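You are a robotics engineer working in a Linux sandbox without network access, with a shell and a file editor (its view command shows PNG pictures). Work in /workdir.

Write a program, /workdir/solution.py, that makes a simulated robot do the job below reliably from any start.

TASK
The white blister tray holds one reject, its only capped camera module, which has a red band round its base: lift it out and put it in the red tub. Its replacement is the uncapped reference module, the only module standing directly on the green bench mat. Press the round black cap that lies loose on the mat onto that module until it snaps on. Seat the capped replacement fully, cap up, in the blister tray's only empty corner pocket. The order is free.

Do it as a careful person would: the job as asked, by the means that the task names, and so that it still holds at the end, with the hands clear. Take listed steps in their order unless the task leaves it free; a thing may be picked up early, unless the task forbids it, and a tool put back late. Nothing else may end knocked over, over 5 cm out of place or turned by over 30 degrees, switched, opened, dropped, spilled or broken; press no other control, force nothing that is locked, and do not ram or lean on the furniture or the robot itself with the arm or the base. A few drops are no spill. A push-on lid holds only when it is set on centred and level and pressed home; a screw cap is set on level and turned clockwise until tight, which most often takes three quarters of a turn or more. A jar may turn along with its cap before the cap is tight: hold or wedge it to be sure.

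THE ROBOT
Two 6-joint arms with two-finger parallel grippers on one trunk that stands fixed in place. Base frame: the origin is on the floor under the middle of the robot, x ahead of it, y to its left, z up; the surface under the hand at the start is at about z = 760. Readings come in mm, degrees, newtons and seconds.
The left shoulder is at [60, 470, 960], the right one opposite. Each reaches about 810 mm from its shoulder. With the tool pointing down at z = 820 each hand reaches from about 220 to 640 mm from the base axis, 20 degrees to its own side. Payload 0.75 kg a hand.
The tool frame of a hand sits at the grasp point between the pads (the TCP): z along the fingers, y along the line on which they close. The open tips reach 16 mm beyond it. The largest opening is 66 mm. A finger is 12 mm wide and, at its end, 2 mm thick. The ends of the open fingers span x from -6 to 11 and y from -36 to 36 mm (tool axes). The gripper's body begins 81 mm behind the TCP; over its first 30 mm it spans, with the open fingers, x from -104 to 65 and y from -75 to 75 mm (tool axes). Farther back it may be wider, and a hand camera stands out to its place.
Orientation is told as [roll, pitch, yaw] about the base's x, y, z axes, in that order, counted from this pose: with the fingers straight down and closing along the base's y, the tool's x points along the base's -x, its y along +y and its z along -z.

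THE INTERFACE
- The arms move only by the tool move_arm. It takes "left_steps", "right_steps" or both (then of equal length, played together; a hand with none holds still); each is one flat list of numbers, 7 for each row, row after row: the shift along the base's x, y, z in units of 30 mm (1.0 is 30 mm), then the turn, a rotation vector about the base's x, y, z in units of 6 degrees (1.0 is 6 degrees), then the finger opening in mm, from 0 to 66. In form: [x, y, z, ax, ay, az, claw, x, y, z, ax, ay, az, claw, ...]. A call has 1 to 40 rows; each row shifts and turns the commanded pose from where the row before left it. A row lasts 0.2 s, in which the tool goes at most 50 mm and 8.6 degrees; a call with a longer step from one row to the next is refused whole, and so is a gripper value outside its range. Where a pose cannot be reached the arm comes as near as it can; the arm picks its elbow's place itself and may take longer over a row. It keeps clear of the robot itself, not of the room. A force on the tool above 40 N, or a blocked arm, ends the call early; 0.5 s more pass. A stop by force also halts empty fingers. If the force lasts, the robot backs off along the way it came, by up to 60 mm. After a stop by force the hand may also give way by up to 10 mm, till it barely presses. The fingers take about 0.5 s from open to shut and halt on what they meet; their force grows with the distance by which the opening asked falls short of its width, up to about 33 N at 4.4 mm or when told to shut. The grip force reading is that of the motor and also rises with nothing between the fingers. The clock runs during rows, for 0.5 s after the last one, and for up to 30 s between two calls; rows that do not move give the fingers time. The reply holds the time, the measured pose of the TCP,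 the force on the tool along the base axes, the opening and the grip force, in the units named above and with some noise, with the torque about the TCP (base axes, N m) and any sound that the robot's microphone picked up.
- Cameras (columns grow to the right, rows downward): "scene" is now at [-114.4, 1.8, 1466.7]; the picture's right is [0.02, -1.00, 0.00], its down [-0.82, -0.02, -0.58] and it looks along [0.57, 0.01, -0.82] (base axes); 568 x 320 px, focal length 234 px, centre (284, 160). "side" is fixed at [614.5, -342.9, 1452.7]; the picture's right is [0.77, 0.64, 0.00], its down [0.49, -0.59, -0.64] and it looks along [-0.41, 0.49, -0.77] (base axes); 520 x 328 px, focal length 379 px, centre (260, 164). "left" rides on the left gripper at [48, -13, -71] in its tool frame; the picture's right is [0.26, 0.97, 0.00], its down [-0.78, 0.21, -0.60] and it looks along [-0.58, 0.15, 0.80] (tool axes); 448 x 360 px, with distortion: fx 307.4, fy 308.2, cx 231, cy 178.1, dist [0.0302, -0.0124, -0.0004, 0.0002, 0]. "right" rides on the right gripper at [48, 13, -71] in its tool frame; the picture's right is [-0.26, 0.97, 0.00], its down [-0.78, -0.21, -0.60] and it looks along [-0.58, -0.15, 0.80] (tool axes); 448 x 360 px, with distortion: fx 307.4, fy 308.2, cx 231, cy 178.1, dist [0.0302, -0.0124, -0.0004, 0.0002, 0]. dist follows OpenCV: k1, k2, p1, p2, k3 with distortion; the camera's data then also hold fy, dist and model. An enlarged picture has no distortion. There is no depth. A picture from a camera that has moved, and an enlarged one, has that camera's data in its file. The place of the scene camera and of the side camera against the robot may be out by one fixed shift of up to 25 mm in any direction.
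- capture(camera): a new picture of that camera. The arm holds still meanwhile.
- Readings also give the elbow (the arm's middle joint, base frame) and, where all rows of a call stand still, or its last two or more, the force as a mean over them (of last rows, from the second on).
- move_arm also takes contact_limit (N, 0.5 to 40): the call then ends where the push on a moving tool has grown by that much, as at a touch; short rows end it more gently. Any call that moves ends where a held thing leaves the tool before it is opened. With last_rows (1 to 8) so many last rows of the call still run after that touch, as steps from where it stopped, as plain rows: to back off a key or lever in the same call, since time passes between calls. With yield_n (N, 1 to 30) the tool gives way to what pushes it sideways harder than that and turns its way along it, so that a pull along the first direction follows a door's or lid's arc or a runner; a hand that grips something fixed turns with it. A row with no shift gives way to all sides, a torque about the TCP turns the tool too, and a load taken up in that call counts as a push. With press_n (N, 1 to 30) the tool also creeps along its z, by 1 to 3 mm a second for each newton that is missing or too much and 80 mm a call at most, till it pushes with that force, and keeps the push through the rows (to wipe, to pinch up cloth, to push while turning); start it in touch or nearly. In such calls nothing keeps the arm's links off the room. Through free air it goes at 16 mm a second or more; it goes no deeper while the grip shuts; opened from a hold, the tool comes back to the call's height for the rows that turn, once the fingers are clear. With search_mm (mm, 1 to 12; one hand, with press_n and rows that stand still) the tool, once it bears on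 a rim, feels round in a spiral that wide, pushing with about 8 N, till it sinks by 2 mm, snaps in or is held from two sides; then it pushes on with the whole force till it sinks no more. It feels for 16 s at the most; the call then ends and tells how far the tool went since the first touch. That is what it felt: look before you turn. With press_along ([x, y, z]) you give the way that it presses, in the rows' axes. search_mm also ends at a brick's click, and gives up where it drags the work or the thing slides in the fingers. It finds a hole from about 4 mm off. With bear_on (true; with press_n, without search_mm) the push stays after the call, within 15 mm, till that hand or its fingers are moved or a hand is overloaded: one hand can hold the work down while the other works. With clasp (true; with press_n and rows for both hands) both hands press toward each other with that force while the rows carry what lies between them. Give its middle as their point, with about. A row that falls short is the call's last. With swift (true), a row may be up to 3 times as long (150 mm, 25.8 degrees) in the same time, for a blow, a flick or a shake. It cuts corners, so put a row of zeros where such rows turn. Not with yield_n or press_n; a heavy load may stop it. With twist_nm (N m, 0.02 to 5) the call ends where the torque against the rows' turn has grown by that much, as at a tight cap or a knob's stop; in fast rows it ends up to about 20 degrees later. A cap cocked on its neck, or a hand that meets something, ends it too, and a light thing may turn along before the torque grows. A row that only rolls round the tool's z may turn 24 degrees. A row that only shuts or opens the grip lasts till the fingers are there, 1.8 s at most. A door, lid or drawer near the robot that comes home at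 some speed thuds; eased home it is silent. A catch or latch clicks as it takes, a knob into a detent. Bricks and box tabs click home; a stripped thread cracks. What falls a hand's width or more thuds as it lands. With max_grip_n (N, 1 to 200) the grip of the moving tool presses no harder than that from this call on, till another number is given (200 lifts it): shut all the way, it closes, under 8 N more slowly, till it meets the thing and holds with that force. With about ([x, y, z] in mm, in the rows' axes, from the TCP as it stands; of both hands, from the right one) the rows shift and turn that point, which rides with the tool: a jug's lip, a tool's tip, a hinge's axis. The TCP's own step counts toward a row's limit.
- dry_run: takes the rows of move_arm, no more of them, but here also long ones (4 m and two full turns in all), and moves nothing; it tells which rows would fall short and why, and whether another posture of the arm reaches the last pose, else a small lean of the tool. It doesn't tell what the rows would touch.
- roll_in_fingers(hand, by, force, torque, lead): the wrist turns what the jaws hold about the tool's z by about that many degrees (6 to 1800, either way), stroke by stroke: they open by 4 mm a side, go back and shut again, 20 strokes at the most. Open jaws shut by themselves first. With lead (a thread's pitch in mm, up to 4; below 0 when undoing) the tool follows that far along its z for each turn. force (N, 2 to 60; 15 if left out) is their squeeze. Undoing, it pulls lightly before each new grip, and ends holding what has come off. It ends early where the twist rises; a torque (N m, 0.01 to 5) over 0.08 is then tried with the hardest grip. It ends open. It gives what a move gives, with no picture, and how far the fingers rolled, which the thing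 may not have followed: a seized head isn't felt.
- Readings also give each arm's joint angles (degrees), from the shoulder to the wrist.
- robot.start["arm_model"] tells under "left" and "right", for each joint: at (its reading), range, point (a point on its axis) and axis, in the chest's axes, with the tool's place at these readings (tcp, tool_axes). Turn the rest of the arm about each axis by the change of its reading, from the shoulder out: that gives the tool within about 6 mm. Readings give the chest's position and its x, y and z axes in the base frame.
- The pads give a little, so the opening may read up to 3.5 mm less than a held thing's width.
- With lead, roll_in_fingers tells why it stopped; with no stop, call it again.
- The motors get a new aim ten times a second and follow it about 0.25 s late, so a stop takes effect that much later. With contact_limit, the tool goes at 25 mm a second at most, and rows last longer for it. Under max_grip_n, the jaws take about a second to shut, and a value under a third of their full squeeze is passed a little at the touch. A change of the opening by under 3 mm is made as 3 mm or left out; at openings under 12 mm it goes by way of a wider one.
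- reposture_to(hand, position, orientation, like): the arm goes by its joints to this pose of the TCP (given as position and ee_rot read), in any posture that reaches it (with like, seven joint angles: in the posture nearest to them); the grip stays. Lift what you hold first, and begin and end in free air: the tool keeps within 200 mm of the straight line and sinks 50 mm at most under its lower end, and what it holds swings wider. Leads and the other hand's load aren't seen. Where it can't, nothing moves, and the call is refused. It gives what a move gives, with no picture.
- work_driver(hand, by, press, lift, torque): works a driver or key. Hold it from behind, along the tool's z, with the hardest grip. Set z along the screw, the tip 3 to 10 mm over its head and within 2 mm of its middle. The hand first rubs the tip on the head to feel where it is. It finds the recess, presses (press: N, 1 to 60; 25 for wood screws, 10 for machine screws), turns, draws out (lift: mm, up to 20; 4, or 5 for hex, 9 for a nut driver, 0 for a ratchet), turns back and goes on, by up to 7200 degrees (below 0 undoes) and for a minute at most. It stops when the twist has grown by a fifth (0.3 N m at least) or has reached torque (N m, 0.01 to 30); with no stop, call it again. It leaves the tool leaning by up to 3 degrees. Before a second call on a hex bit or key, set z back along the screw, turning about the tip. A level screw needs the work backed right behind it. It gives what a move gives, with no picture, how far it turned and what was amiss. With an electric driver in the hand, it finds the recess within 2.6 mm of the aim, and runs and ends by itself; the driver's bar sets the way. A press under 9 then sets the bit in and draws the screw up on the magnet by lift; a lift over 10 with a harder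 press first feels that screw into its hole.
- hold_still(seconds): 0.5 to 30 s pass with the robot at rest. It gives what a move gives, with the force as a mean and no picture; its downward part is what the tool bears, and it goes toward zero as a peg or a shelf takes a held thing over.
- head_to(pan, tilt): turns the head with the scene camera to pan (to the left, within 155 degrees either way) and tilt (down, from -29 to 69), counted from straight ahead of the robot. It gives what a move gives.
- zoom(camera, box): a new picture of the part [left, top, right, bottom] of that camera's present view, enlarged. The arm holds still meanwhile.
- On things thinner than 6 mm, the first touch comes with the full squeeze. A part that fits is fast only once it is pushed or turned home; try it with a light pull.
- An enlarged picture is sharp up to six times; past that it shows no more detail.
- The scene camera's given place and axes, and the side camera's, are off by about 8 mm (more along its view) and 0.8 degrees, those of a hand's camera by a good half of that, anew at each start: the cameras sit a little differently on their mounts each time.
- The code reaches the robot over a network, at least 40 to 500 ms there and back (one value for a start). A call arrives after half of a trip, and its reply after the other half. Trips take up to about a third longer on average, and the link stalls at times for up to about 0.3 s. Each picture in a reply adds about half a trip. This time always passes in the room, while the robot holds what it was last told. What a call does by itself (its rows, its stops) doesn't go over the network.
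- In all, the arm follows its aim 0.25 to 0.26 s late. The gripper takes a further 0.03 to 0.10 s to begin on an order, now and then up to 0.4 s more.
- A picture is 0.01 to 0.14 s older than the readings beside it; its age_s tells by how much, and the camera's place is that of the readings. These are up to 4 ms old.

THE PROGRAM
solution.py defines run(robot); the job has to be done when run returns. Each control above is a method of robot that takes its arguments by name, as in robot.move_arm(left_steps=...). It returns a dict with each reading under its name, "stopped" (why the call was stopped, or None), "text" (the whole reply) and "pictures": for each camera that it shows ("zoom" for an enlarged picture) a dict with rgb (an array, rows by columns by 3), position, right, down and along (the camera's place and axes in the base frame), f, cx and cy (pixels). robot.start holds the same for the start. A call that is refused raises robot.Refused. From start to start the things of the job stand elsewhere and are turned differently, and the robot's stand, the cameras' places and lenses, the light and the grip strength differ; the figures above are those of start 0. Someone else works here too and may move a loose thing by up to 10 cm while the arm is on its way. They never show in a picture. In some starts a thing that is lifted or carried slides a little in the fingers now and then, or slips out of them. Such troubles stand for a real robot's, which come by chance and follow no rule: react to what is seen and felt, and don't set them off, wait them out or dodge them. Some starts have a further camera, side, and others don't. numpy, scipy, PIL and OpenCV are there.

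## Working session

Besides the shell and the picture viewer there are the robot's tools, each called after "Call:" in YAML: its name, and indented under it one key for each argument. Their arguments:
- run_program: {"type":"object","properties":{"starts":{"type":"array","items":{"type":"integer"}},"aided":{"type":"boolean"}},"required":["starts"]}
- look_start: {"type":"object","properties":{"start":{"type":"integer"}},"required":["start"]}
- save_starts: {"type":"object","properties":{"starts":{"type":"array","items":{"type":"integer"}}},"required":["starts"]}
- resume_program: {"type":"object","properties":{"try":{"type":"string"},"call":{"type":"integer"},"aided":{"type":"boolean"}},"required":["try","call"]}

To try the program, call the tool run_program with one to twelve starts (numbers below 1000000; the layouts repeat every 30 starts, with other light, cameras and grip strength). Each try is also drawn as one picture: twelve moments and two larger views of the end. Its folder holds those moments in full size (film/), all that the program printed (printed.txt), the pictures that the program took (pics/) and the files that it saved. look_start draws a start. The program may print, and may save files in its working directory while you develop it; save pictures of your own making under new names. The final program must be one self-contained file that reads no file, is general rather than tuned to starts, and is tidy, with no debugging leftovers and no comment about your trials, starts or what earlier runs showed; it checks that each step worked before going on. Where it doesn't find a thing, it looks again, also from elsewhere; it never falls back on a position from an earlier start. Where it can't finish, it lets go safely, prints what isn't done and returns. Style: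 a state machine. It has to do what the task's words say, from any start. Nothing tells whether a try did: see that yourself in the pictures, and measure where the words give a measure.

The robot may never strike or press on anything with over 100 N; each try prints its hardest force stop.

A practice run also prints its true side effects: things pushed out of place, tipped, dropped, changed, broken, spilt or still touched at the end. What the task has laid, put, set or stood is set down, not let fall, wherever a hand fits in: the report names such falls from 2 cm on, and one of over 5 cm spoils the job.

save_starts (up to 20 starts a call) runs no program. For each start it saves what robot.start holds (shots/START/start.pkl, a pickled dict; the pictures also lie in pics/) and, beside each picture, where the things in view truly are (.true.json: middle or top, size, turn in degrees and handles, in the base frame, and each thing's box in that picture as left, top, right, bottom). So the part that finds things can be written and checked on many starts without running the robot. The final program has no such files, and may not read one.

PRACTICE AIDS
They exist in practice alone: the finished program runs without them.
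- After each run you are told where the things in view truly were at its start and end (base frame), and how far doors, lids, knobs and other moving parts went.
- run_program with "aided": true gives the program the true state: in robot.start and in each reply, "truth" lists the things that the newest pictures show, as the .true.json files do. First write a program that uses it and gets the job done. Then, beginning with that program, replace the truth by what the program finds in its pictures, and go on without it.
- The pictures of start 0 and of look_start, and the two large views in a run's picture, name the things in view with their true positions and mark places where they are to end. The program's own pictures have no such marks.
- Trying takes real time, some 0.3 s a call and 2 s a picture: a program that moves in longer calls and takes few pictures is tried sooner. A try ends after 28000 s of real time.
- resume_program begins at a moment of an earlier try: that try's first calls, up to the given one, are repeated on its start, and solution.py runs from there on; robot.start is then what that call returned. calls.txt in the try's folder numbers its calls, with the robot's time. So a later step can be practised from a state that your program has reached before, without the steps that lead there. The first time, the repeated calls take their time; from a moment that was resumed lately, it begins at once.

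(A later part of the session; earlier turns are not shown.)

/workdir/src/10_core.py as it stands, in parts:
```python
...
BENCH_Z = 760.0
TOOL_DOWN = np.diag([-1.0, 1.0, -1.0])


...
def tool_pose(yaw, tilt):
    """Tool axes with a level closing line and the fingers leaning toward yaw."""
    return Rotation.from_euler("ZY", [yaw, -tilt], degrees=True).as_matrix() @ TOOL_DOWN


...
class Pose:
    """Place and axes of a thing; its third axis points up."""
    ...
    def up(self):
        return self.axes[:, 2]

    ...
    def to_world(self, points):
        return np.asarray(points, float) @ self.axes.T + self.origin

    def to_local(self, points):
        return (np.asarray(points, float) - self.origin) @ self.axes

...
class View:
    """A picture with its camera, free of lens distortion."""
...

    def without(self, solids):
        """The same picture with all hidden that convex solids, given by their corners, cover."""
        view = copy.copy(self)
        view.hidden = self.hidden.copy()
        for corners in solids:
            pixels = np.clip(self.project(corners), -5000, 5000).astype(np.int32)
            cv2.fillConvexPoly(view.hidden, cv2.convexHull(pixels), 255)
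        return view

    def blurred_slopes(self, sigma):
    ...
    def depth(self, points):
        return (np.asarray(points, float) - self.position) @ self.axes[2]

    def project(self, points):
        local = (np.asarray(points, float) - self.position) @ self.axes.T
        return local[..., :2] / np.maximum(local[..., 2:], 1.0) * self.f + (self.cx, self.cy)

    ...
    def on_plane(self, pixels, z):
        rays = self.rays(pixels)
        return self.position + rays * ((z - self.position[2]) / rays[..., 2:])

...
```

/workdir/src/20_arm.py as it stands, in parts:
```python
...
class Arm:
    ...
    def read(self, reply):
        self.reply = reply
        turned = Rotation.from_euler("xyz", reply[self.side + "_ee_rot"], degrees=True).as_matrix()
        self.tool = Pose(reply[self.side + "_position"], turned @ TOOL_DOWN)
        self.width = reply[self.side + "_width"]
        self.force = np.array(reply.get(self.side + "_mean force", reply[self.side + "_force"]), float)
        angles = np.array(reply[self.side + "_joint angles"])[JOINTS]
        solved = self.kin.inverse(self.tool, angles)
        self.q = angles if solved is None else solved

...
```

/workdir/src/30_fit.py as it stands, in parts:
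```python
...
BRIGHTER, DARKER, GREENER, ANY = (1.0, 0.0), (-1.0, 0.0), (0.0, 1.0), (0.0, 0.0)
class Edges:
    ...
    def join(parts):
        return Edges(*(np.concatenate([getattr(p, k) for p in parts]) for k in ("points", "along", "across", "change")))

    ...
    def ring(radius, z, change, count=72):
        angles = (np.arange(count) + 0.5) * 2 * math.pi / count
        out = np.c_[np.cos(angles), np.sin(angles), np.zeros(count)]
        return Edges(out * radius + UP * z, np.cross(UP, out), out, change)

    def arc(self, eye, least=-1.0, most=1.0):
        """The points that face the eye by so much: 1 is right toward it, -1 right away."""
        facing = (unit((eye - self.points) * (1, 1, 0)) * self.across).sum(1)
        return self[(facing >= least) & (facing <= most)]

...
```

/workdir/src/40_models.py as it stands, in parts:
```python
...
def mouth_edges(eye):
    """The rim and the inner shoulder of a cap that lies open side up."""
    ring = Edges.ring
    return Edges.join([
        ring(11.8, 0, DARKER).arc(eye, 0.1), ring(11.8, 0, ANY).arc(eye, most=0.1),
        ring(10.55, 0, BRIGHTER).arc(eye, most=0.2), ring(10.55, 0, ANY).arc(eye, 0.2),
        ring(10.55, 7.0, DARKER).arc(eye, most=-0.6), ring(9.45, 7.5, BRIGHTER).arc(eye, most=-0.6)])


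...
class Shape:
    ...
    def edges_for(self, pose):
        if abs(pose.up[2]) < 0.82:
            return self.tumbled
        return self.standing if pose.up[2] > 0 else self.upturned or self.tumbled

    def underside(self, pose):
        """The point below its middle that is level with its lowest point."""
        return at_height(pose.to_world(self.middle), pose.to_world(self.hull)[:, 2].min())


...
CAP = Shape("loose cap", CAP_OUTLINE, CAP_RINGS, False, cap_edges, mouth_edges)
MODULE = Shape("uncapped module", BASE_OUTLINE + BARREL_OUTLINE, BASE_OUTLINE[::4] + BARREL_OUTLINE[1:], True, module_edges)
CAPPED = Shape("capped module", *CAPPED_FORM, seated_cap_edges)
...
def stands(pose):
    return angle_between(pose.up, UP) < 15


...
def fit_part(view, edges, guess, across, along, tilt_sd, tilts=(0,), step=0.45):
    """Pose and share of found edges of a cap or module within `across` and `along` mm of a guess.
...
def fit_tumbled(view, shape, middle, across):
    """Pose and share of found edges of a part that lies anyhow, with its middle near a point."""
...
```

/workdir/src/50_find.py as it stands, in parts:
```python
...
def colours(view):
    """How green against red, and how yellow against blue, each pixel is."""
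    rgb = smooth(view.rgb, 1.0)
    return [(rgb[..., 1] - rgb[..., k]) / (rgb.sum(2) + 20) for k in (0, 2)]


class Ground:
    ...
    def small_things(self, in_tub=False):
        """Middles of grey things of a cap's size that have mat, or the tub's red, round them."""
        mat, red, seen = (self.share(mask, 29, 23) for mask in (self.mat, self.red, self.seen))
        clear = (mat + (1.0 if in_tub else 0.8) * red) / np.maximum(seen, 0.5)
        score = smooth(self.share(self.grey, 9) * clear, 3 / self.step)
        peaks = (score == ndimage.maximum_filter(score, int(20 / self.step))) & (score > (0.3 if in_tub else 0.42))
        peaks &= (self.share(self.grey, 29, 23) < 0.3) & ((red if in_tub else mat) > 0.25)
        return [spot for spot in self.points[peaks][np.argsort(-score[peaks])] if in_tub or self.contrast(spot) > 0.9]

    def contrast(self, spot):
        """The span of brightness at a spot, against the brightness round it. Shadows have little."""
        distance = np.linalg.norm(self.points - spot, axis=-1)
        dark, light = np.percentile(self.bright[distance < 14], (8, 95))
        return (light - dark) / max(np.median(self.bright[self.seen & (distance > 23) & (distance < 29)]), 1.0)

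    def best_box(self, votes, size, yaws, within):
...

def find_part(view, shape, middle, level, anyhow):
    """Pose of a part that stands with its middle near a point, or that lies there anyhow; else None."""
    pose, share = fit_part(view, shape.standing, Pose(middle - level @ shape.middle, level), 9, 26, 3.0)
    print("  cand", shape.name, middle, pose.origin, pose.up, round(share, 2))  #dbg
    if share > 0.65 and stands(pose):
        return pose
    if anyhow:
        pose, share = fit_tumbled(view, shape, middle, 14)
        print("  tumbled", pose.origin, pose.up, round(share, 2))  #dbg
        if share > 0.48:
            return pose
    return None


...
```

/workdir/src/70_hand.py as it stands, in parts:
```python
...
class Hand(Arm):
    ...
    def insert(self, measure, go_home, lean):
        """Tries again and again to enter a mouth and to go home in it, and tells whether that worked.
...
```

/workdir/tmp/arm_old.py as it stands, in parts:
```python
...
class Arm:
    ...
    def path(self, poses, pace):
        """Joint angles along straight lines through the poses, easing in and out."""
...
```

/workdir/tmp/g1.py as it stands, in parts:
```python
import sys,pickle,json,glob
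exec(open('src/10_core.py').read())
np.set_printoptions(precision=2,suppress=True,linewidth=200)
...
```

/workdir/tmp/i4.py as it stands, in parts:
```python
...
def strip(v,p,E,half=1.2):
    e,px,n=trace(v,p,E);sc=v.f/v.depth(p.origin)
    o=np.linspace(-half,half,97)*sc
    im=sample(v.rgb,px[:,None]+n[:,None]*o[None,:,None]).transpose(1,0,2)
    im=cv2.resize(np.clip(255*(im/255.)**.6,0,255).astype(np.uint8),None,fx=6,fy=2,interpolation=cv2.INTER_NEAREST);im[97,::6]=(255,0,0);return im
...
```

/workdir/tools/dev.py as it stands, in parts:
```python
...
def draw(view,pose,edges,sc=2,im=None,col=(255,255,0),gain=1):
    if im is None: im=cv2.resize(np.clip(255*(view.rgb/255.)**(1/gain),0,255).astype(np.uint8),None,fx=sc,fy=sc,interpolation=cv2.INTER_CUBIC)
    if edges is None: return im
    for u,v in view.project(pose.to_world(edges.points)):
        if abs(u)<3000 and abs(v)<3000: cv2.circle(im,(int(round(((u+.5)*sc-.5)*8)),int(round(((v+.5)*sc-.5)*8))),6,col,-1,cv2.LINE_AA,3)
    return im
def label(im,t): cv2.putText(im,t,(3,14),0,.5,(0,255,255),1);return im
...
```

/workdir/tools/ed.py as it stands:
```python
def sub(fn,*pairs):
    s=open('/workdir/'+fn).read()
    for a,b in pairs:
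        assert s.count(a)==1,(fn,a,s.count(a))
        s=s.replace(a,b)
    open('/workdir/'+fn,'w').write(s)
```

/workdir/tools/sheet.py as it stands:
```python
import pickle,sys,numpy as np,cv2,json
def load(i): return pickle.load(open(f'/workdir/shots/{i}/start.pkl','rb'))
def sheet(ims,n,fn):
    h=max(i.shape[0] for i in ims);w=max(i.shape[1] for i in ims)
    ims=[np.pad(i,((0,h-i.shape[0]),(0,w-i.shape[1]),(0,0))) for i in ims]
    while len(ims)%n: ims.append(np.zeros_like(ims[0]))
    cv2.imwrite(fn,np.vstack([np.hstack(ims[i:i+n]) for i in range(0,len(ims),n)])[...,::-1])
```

```bash
cd /workdir && cat tmp/o6.py; cat tools/dev.py; cat tools/pics.py; ls runs | tail -30
```

```text
exec(open('/workdir/tools/dev.py').read())
import time
FLIP=np.diag([1.,-1,-1])
def solid(view,shape,pose):
    m=np.zeros(view.rgb.shape[:2],np.uint8)
    for (r0,z0),(r1,z1) in zip(shape.outline,shape.outline[1:]):
        pts=np.concatenate([Edges.ring(r0,z0,ANY,24).points,Edges.ring(r1,z1,ANY,24).points])
        cv2.fillConvexPoly(m,cv2.convexHull(view.project(pose.to_world(pts)).astype(np.int32)),1)
    sc=view.f/view.depth(pose.origin)
    d=cv2.distanceTransform(1-m,cv2.DIST_L2,3)/sc
    g,_=colours(view);b=smooth(view.rgb.mean(2),1)
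    lv=np.median(g[g>0.04]) if (g>0.04).mean()>.02 else .1
    mat=(g>.55*lv);mb=np.median(b[mat]) if mat.any() else 50
    return round(float((mat&(b>.45*mb))[m>0].mean()),2),round(float(mat[(d>1)&(d<4)].mean()),2)
L=[]
for run,idx in [('024_start3',[120,138,160,167,192,213,236,281]),('024_start13',[35,36,44,52,65,66,77,78,93,104,111]),('024_start16',[105,106,119,120,121,122,139,353,356])]:
    m,T,data=pickle.load(open('runs/'+run+'/data.pkl','rb'))
    L+=[(f'{run[9:]}_{i}',data[i]['pic'],CAP) for i in idx if data[i]['pic'].get('dist') is None]
L+=[(f'{r}_{i}{tag[3:6]}',pic,CAP if 'rou' in tag else CAPPED) for r,i,tag,pic,o,ax,share in pickle.load(open('tmp/odd.pkl','rb'))[::2]]
ims=[]
for name,pic,shape in L:
    v=View(pic);spot=v.on_plane((v.width/2,v.height/2),768);t=time.time()
    a=fit_part(v,shape.standing,Pose(spot-shape.middle),13,26,6.0,(-18,0,18),0.9)
    b=fit_part(v,mouth_edges,Pose(spot+CAP.middle,FLIP),13,26,6.0,(-18,0,18),0.9);t1=time.time()-t
    c=fit_tumbled(v,shape,spot,14)
    mo=fit_part(v,module_edges,Pose(spot-MODULE.middle),13,26,3.0)
    print(f'{name:10s} st {a[1]:.2f} mouth {b[1]:.2f} {b[0].up[2]:.2f} mod {mo[1]:.2f} tum {c[1]:.2f}',c[0].up,f'dz {shape.underside(c[0])[2]-760:.0f}',solid(v,shape,c[0]),f'{t1:.1f}s')
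    ims.append(label(cv2.resize(draw(v,c[0],shape.tumbled(c[0].to_local(v.position)),1,gain=1.5),(224,180)),name))
sheet(ims,8,'tmp/a.png')
import sys,pickle,json,glob,os
for f in sorted(glob.glob('/workdir/src/*.py')): exec(compile(open(f).read(),f,'exec'))
np.set_printoptions(precision=2,suppress=True,linewidth=200)
sys.path.insert(0,'/workdir/tools')
from sheet import sheet
def draw(view,pose,edges,sc=2,im=None,col=(255,255,0),gain=1):
    if im is None: im=cv2.resize(np.clip(255*(view.rgb/255.)**(1/gain),0,255).astype(np.uint8),None,fx=sc,fy=sc,interpolation=cv2.INTER_CUBIC)
    if edges is None: return im
    for u,v in view.project(pose.to_world(edges.points)):
        if abs(u)<3000 and abs(v)<3000: cv2.circle(im,(int(round(((u+.5)*sc-.5)*8)),int(round(((v+.5)*sc-.5)*8))),6,col,-1,cv2.LINE_AA,3)
    return im
def label(im,t): cv2.putText(im,t,(3,14),0,.5,(0,255,255),1);return im
def filepic(fn):
    p=json.load(open(fn[:-4]+'.json'));p['rgb']=cv2.imread(fn)[...,::-1].copy();return p
def rectify(view,pose,x0,x1,y0,y1,res,z=0):
    X,Y=np.meshgrid(np.arange(x0,x1,res),np.arange(y0,y1,res),indexing='ij')
    return sample(view.rgb,view.project(pose.to_world(np.stack([X,Y,np.full_like(X,z)],-1))))
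import sys,pickle,re;sys.path.insert(0,'/workdir/tools')
from sheet import *
# usage: pics.py out ncols run:regex[:slice] ...
ims=[]
for spec in sys.argv[3:]:
    run,rx,*sl=spec.split('@')
    m,T,data=pickle.load(open('runs/'+run+'/data.pkl','rb'))
    sel=[(i,d) for i,d in enumerate(data) if re.search(rx,d['tag']+(' wide' if d['pic'].get('dist') is not None else ' zoom'))]
    if sl: sel=eval('sel['+sl[0]+']')
    for i,d in sel:
        im=d['pic']['rgb'].copy();cv2.putText(im,f"{run[4:]} {i} n{d.get('n')} {d['tag']}",(3,12),0,.42,(255,255,0),1);ims.append(im)
sheet(ims,int(sys.argv[2]),sys.argv[1]);print(len(ims))
020_start6
020_start9
021_start0
021_start10
021_start17
021_start2
021_start4
022_start1
022_start10
022_start14
022_start17
022_start18
022_start3
022_start5
022_start7
023_start0
023_start12
023_start13
024_start0
024_start1
024_start12
024_start13
024_start16
024_start3
024_start5
024_start8
025_start12
025_start13
025_start16
025_start3
```

```bash
cd /workdir && cp -r src src_bak_026 && cat > tmp/e1.py <<'EOF'
import sys; sys.path.insert(0,'tools')
from ed import sub
sub('src/10_core.py',
('''TOOL_DOWN = np.diag([-1.0, 1.0, -1.0])
''','''UPSIDE_DOWN = np.diag([-1.0, 1.0, -1.0])    # the axes of a tool that points straight down
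'''),
('as_matrix() @ TOOL_DOWN','as_matrix() @ UPSIDE_DOWN'),
('''    def without(self, solids):
        """The same picture with all hidden that convex solids, given by their corners, cover."""
        view = copy.copy(self)
        view.hidden = self.hidden.copy()
        for corners in solids:
            pixels = np.clip(self.project(corners), -5000, 5000).astype(np.int32)
            cv2.fillConvexPoly(view.hidden, cv2.convexHull(pixels), 255)
        return view
''','''    def cover(self, solids):
        """Mask of what convex solids, given by their corners, cover."""
        mask = np.zeros_like(self.hidden)
        for corners in solids:
            pixels = np.clip(self.project(corners), -5000, 5000).astype(np.int32)
            cv2.fillConvexPoly(mask, cv2.convexHull(pixels), 255)
        return mask

    def without(self, solids):
        """The same picture with all hidden that the solids cover."""
        view = copy.copy(self)
        view.hidden = self.hidden | self.cover(solids)
        return view
'''))
sub('src/20_arm.py',('turned @ TOOL_DOWN','turned @ UPSIDE_DOWN'))
sub('src/40_models.py',
('''    """The rim and the inner shoulder of a cap that lies open side up."""''','''    """The rim of a cap that lies open side up."""'''),
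('''ring(10.55, 0, ANY).arc(eye, 0.2),
        ring(10.55, 7.0, DARKER).arc(eye, most=-0.6), ring(9.45, 7.5, BRIGHTER).arc(eye, most=-0.6)])''','''ring(10.55, 0, ANY).arc(eye, 0.2)])'''),
)
sub('src/50_find.py',
('''if in_tub or self.contrast(spot) > 0.9]

    def contrast(self, spot):
        """The span of brightness at a spot, against the brightness round it. Shadows have little."""
        distance = np.linalg.norm(self.points - spot, axis=-1)
        dark, light = np.percentile(self.bright[distance < 14], (8, 95))
        return (light - dark) / max(np.median(self.bright[self.seen & (distance > 23) & (distance < 29)]), 1.0)
''','''if in_tub or self.is_solid(spot)]

    def is_solid(self, spot):
        """Whether a spot has black in it or a wide span of brightness, as shadows and reflections have not."""
        distance = np.linalg.norm(self.points - spot, axis=-1)
        around = np.median(self.bright[self.seen & (distance > 23) & (distance < 29)])
        dark, light = np.percentile(self.bright[distance < 14], (8, 95))
        return dark < 0.33 * around or light - dark > 1.1 * around
'''),
('''def find_part(view, shape, middle, level, anyhow):
    """Pose of a part that stands with its middle near a point, or that lies there anyhow; else None."""
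    pose, share = fit_part(view, shape.standing, Pose(middle - level @ shape.middle, level), 9, 26, 3.0)
    print("  cand", shape.name, middle, pose.origin, pose.up, round(share, 2))  #dbg
    if share > 0.65 and stands(pose):
        return pose
    if anyhow:
        pose, share = fit_tumbled(view, shape, middle, 14)
        print("  tumbled", pose.origin, pose.up, round(share, 2))  #dbg
        if share > 0.48:
            return pose
    return None
''','''def find_standing(view, shape, middle, level):
    """Pose of a part that stands with its middle near a point, or None."""
    pose, share = fit_part(view, shape.standing, Pose(middle - level @ shape.middle, level), 9, 26, 3.0)
    print("  cand", shape.name, middle, pose.origin, pose.up, round(share, 2))  #dbg
    return pose if share > 0.65 and stands(pose) else None


def find_fallen(view, shape, middle, on_tray):
    """Pose of a part that lies anyhow with its middle near a point, or None."""
    for edges, axes in ((shape.standing, np.eye(3)), (shape.upturned, UPSIDE_DOWN))[:2 if shape.upturned else 1]:
        pose, share = fit_part(view, edges, Pose(middle - axes @ shape.middle, axes), 13, 26, 6.0, (-18, 0, 18), 0.9)
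        print("  coarse", pose.origin, pose.up, round(share, 2))  #dbg
        if share > 0.62:
            return pose
    if shape is CAP and find_standing(view, MODULE, middle, np.eye(3)):
        return None
    pose, share = fit_tumbled(view, shape, middle, 14)
    print("  tumbled", pose.origin, pose.up, round(share, 2), round(ground_round(view, shape, pose), 2))  #dbg
    return pose if share > 0.48 and (on_tray or ground_round(view, shape, pose) > 0.8) else None


def ground_round(view, shape, pose):
    """The share of a part's outline beside which the mat's or the tub's colour shows."""
    outside = ~view.cover([pose.to_world(shape.hull)])
    distance = cv2.distanceTransform(outside, cv2.DIST_L2, 3) * view.depth(pose.origin) / view.f
    green = colours(view)[0][(distance > 1) & (distance < 4) & (view.hidden == 0)]
    return np.count_nonzero((green > 0.04) | (green < -0.07)) / max(len(green), 1)
'''))
EOF
python3 tmp/e1.py && cat > tmp/o7.py <<'EOF'
exec(open('/workdir/tools/dev.py').read())
import time
L=[]
for run,idx in [('024_start3',[120,138,160,167,192,213,236,281]),('024_start13',[35,36,44,52,65,66,77,78,93,104,111]),('024_start16',[105,106,119,120,121,122,139,353,356])]:
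    m,T,data=pickle.load(open('runs/'+run+'/data.pkl','rb'))
    L+=[(f'{run[9:]}_{i}',data[i]['pic'],CAP) for i in idx if data[i]['pic'].get('dist') is None]
L+=[(f'{r}_{i}{tag[3:6]}',pic,CAP if 'rou' in tag else CAPPED) for r,i,tag,pic,o,ax,share in pickle.load(open('tmp/odd.pkl','rb'))[::2]]
ims=[]
import builtins
for name,pic,shape in L:
    v=View(pic);spot=v.on_plane((v.width/2,v.height/2),768)
    out=[]
    print=lambda *a:out.append(a[0].strip()+' '+' '.join(str(x) for x in a[(4 if 'cand' in a[0] else 3):]))
    p=find_standing(v,shape,spot,np.eye(3)) or find_fallen(v,shape,spot,False)
    builtins.print(f'{name:10s}',out,p and (p.up,round(shape.underside(p)[2]-760)))
    im=draw(v,p,shape.edges_for(p)(p.to_local(v.position)) if p else None,1,gain=1.5)
    ims.append(label(cv2.resize(im,(224,180)),name))
sheet(ims,8,'tmp/a.png')
EOF
python3 tmp/o7.py
```

```text
3_120      ['cand [-0.02 -0.01  1.  ] 0.35', 'coarse 0.35', 'coarse 0.94'] (array([ 0.01,  0.01, -1.  ]), 7)
3_138      ['cand [0.04 0.02 1.  ] 0.31', 'coarse 0.26', 'coarse 0.94'] (array([ 0.01,  0.02, -1.  ]), 5)
3_160      ['cand [-0.02 -0.01  1.  ] 0.34', 'coarse 0.34', 'coarse 0.9'] (array([ 0.01,  0.01, -1.  ]), 8)
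3_167      ['cand [0.04 0.02 1.  ] 0.29', 'coarse 0.35', 'coarse 0.68'] (array([ 0.03,  0.07, -1.  ]), 3)
3_192      ['cand [-0.01  0.01  1.  ] 0.23', 'coarse 0.25', 'coarse 0.4', 'cand [-0.01 -0.01  1.  ] 0.75'] None
3_213      ['cand [0.01 0.03 1.  ] 0.29', 'coarse 0.26', 'coarse 0.55', 'cand [-0.02 -0.01  1.  ] 0.86'] None
3_236      ['cand [-0.04  0.01  1.  ] 0.25', 'coarse 0.26', 'coarse 0.42', 'cand [-0.02 -0.    1.  ] 0.79'] None
3_281      ['cand [-0.01  0.    1.  ] 0.04', 'coarse 0.05', 'coarse 0.07', 'cand [ 0.02 -0.01  1.  ] 0.08', 'tumbled 0.42 0.31'] None
13_35      ['cand [-0.02  0.01  1.  ] 0.27', 'coarse 0.33', 'coarse 0.48', 'cand [-0.03 -0.    1.  ] 0.23', 'tumbled 0.37 0.89'] None
13_36      ['cand [0.02 0.   1.  ] 0.15', 'coarse 0.31', 'coarse 0.24', 'cand [0.05 0.02 1.  ] 0.35', 'tumbled 0.56 0.95'] (array([-0.04, -0.03,  1.  ]), 14)
13_44      ['cand [0.02 0.01 1.  ] 0.37', 'coarse 0.33', 'coarse 0.42', 'cand [-0.01 -0.02  1.  ] 0.97'] None
13_52      ['cand [-0.01 -0.06  1.  ] 0.34', 'coarse 0.37', 'coarse 0.38', 'cand [-0.01 -0.02  1.  ] 0.97'] None
13_65      ['cand [ 0.   -0.03  1.  ] 0.31', 'coarse 0.31', 'coarse 0.97'] (array([-0.01,  0.03, -1.  ]), -2)
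13_66      ['cand [-0.  0.  1.] 0.08', 'coarse 0.18', 'coarse 0.19', 'cand [-0.  0.  1.] 0.16', 'tumbled 0.41 0.69'] None
13_77      ['cand [-0.04 -0.01  1.  ] 0.19', 'coarse 0.23', 'coarse 0.18', 'cand [ 0.01 -0.02  1.  ] 0.16', 'tumbled 0.62 0.68'] None
13_78      ['cand [-0.02  0.    1.  ] 0.26', 'coarse 0.24', 'coarse 0.28', 'cand [-0.01  0.    1.  ] 0.13', 'tumbled 0.48 0.56'] None
13_93      ['cand [ 0.01 -0.04  1.  ] 0.31', 'coarse 0.3', 'coarse 0.99'] (array([ 0.03,  0.04, -1.  ]), -1)
13_104     ['cand [ 0.01 -0.01  1.  ] 0.66'] (array([ 0.01, -0.01,  1.  ]), 9)
13_111     ['cand [0.   0.01 1.  ] 0.11', 'coarse 0.16', 'coarse 0.24', 'cand [ 0. -0.  1.] 0.08', 'tumbled 0.52 0.31'] None
16_105     ['cand [ 0.01 -0.04  1.  ] 0.3', 'coarse 0.24', 'coarse 0.94'] (array([-0.  ,  0.04, -1.  ]), 0)
16_106     ['cand [ 0.01 -0.03  1.  ] 0.33', 'coarse 0.23', 'coarse 0.38', 'cand [-0.01 -0.04  1.  ] 0.88'] None
16_119     ['cand [ 0.03 -0.02  1.  ] 0.23', 'coarse 0.2', 'coarse 0.34', 'cand [ 0.01 -0.01  1.  ] 0.18', 'tumbled 0.55 0.25'] None
16_120     ['cand [-0.03  0.    1.  ] 0.24', 'coarse 0.36', 'coarse 0.32', 'cand [-0.04  0.    1.  ] 0.36', 'tumbled 0.56 0.07'] None
16_121     ['cand [ 0. -0.  1.] 0.15', 'coarse 0.18', 'coarse 0.22', 'cand [-0. -0.  1.] 0.1', 'tumbled 0.79 1.0'] (array([-0.67, -0.3 ,  0.68]), -18)
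16_122     ['cand [0.02 0.   1.  ] 0.31', 'coarse 0.47', 'coarse 0.56', 'cand [0.01 0.   1.  ] 0.47', 'tumbled 0.7 0.0'] None
16_139     ['cand [-0.01  0.03  1.  ] 0.3', 'coarse 0.3', 'coarse 0.5', 'cand [-0.01 -0.03  1.  ] 0.88'] None
16_353     ['cand [-0. -0.  1.] 0.03', 'coarse 0.06', 'coarse 0.08', 'cand [0.01 0.01 1.  ] 0.11', 'tumbled 0.35 0.64'] None
16_356     ['cand [-0.02  0.    1.  ] 0.17', 'coarse 0.14', 'coarse 0.24', 'cand [-0.03  0.01  1.  ] 0.14', 'tumbled 0.57 0.63'] None
1_45ref    ['cand [ 0.03 -0.01  1.  ] 0.31', 'coarse 0.27', 'tumbled 0.74 1.0'] (array([ 0.04,  0.04, -1.  ]), -7)
1_49ref    ['cand [0.04 0.06 1.  ] 0.4', 'coarse 0.32', 'tumbled 0.67 1.0'] (array([ 0.05, -0.01, -1.  ]), -3)
10_40ref   ['cand [ 0.02 -0.    1.  ] 0.21', 'coarse 0.24', 'tumbled 0.78 0.99'] (array([ 0.23, -0.97, -0.  ]), -7)
10_58red   ['cand [ 0.06 -0.05  1.  ] 0.21', 'coarse 0.18', 'tumbled 0.53 0.99'] (array([ 0.79, -0.61,  0.01]), 3)
10_62red   ['cand [-0.06  0.01  1.  ] 0.22', 'coarse 0.19', 'tumbled 0.68 0.96'] (array([ 0.78, -0.63, -0.01]), 4)
18_24rou   ['cand [-0.03  0.    1.  ] 0.15', 'coarse 0.13', 'coarse 0.12', 'cand [0.01 0.   1.  ] 0.09', 'tumbled 0.79 1.0'] (array([0.29, 0.95, 0.07]), -14)
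18_48red   ['cand [ 0.04 -0.09  1.  ] 0.24', 'coarse 0.3', 'tumbled 0.78 0.99'] (array([0.82, 0.58, 0.  ]), -1)
18_52red   ['cand [-0.   -0.02  1.  ] 0.19', 'coarse 0.26', 'tumbled 0.63 1.0'] (array([ 0.81,  0.59, -0.  ]), 1)
5_40ref    ['cand [-0.02  0.02  1.  ] 0.2', 'coarse 0.2', 'tumbled 0.69 0.99'] (array([0.54, 0.84, 0.03]), 2)
5_58red    ['cand [0.01 0.01 1.  ] 0.14', 'coarse 0.23', 'tumbled 0.53 0.99'] (array([ 0.61, -0.79, -0.06]), -2)
5_62red    ['cand [-0.02  0.    1.  ] 0.21', 'coarse 0.21', 'tumbled 0.69 1.0'] (array([ 0.6 , -0.79, -0.09]), 1)
```

View /workdir/tmp/a.png

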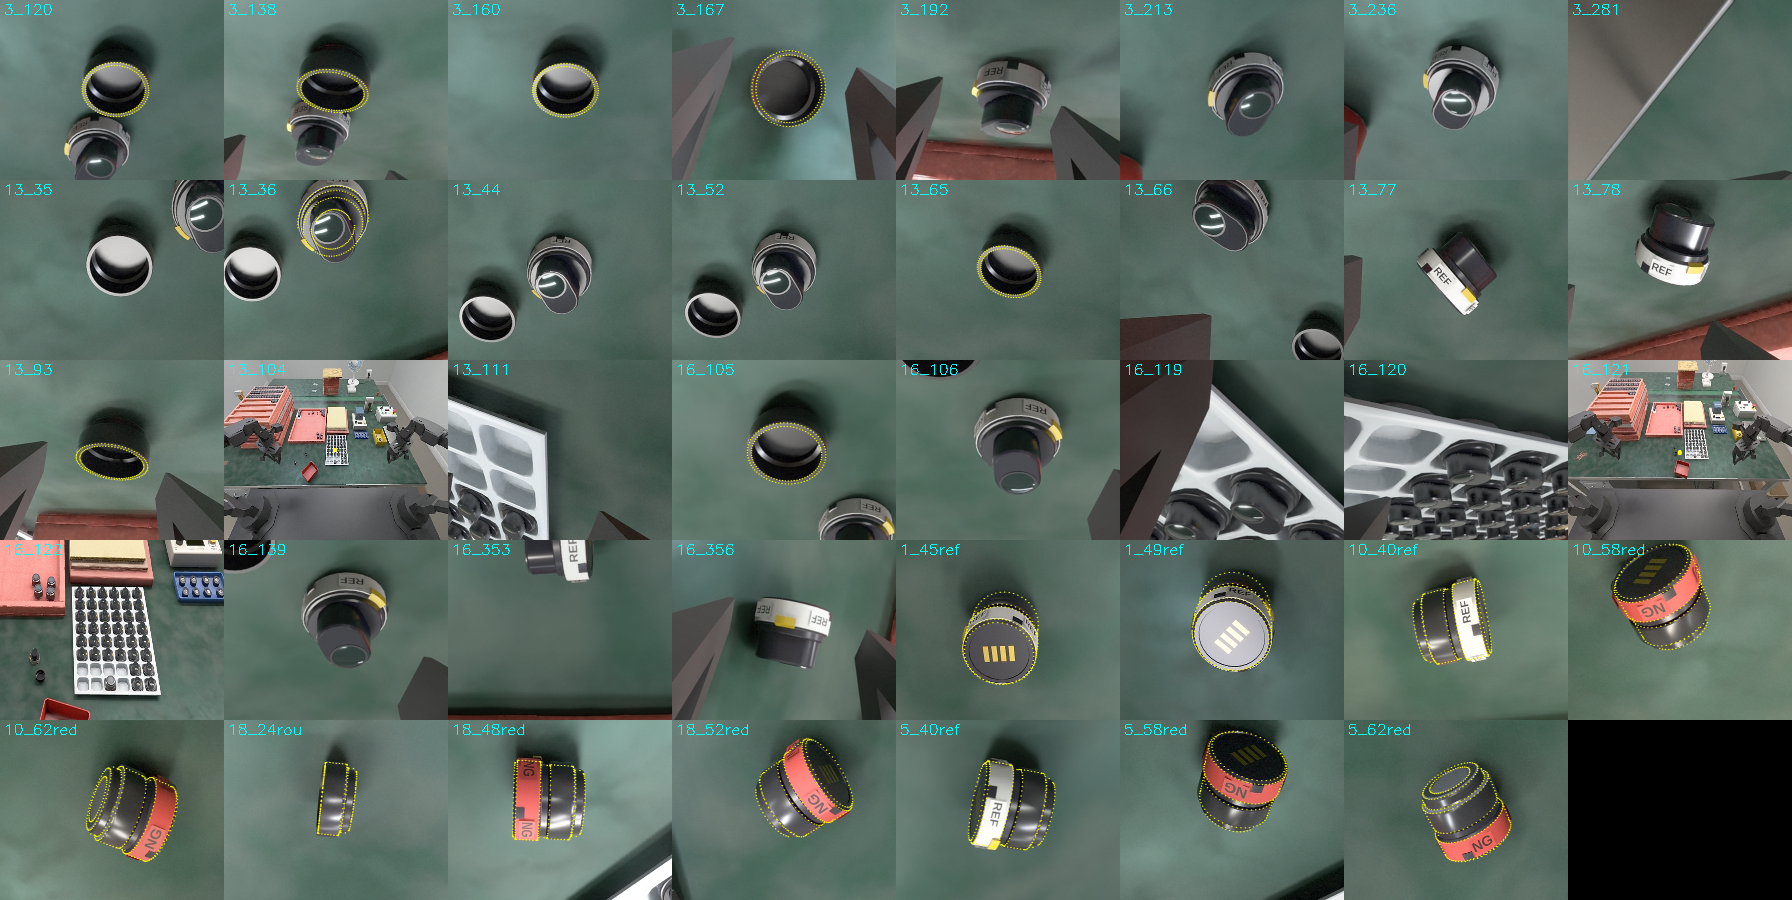

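```bash
cd /workdir && cat > tmp/o8.py <<'EOF'
exec(open('/workdir/tools/dev.py').read())
m,T,data=pickle.load(open('runs/024_start13/data.pkl','rb'))
ims=[]
for i,px in ((35,None),(36,(55,185)),(44,(80,262)),(52,(80,262))):
    v=View(data[i]['pic']);spot=v.on_plane(px or (v.width/2,v.height/2),768 if px is None else 771)
    for step,tilts in ((0.9,(-18,0,18)),(0.9,(0,)),(0.45,(0,))):
        p,s=fit_part(v,mouth_edges,Pose(spot-UPSIDE_DOWN@CAP.middle,UPSIDE_DOWN),13,26,6.0,tilts,step)
        print(i,step,tilts,p.origin-spot,p.up,s)
        ims.append(label(draw(v,p,mouth_edges(p.to_local(v.position)),1,gain=1.5),f'{i} {s:.2f}'))
sheet(ims,3,'tmp/a.png')
EOF
python3 tmp/o8.py
```

```text
35 0.9 (-18, 0, 18) [-0.02  2.89 -0.12] [-0.07  0.03 -1.  ] 0.4791666666666667
35 0.9 (0,) [-0.02  2.89 -0.12] [-0.07  0.03 -1.  ] 0.4791666666666667
35 0.45 (0,) [-1.    3.93  3.07] [-0.    0.04 -1.  ] 0.8680555555555556
36 0.9 (-18, 0, 18) [-2.13  1.08  4.6 ] [ 0.07  0.06 -1.  ] 0.7083333333333334
36 0.9 (0,) [-2.13  1.08  4.6 ] [ 0.07  0.06 -1.  ] 0.7083333333333334
36 0.45 (0,) [ 0.59 -0.72  0.27] [-0.01  0.04 -1.  ] 0.8492063492063492
44 0.9 (-18, 0, 18) [ 3.64 -3.58 -1.09] [-0.01  0.03 -1.  ] 0.9027777777777778
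44 0.9 (0,) [ 3.64 -3.58 -1.09] [-0.01  0.03 -1.  ] 0.9027777777777778
44 0.45 (0,) [ 3.64 -3.58 -1.09] [-0.01  0.03 -1.  ] 0.9027777777777778
52 0.9 (-18, 0, 18) [ 2.65 -2.05 -1.36] [-0.01  0.03 -1.  ] 0.9375
52 0.9 (0,) [ 2.65 -2.05 -1.36] [-0.01  0.03 -1.  ] 0.9375
52 0.45 (0,) [ 2.67 -2.07 -1.39] [-0.01  0.03 -1.  ] 0.9375
```

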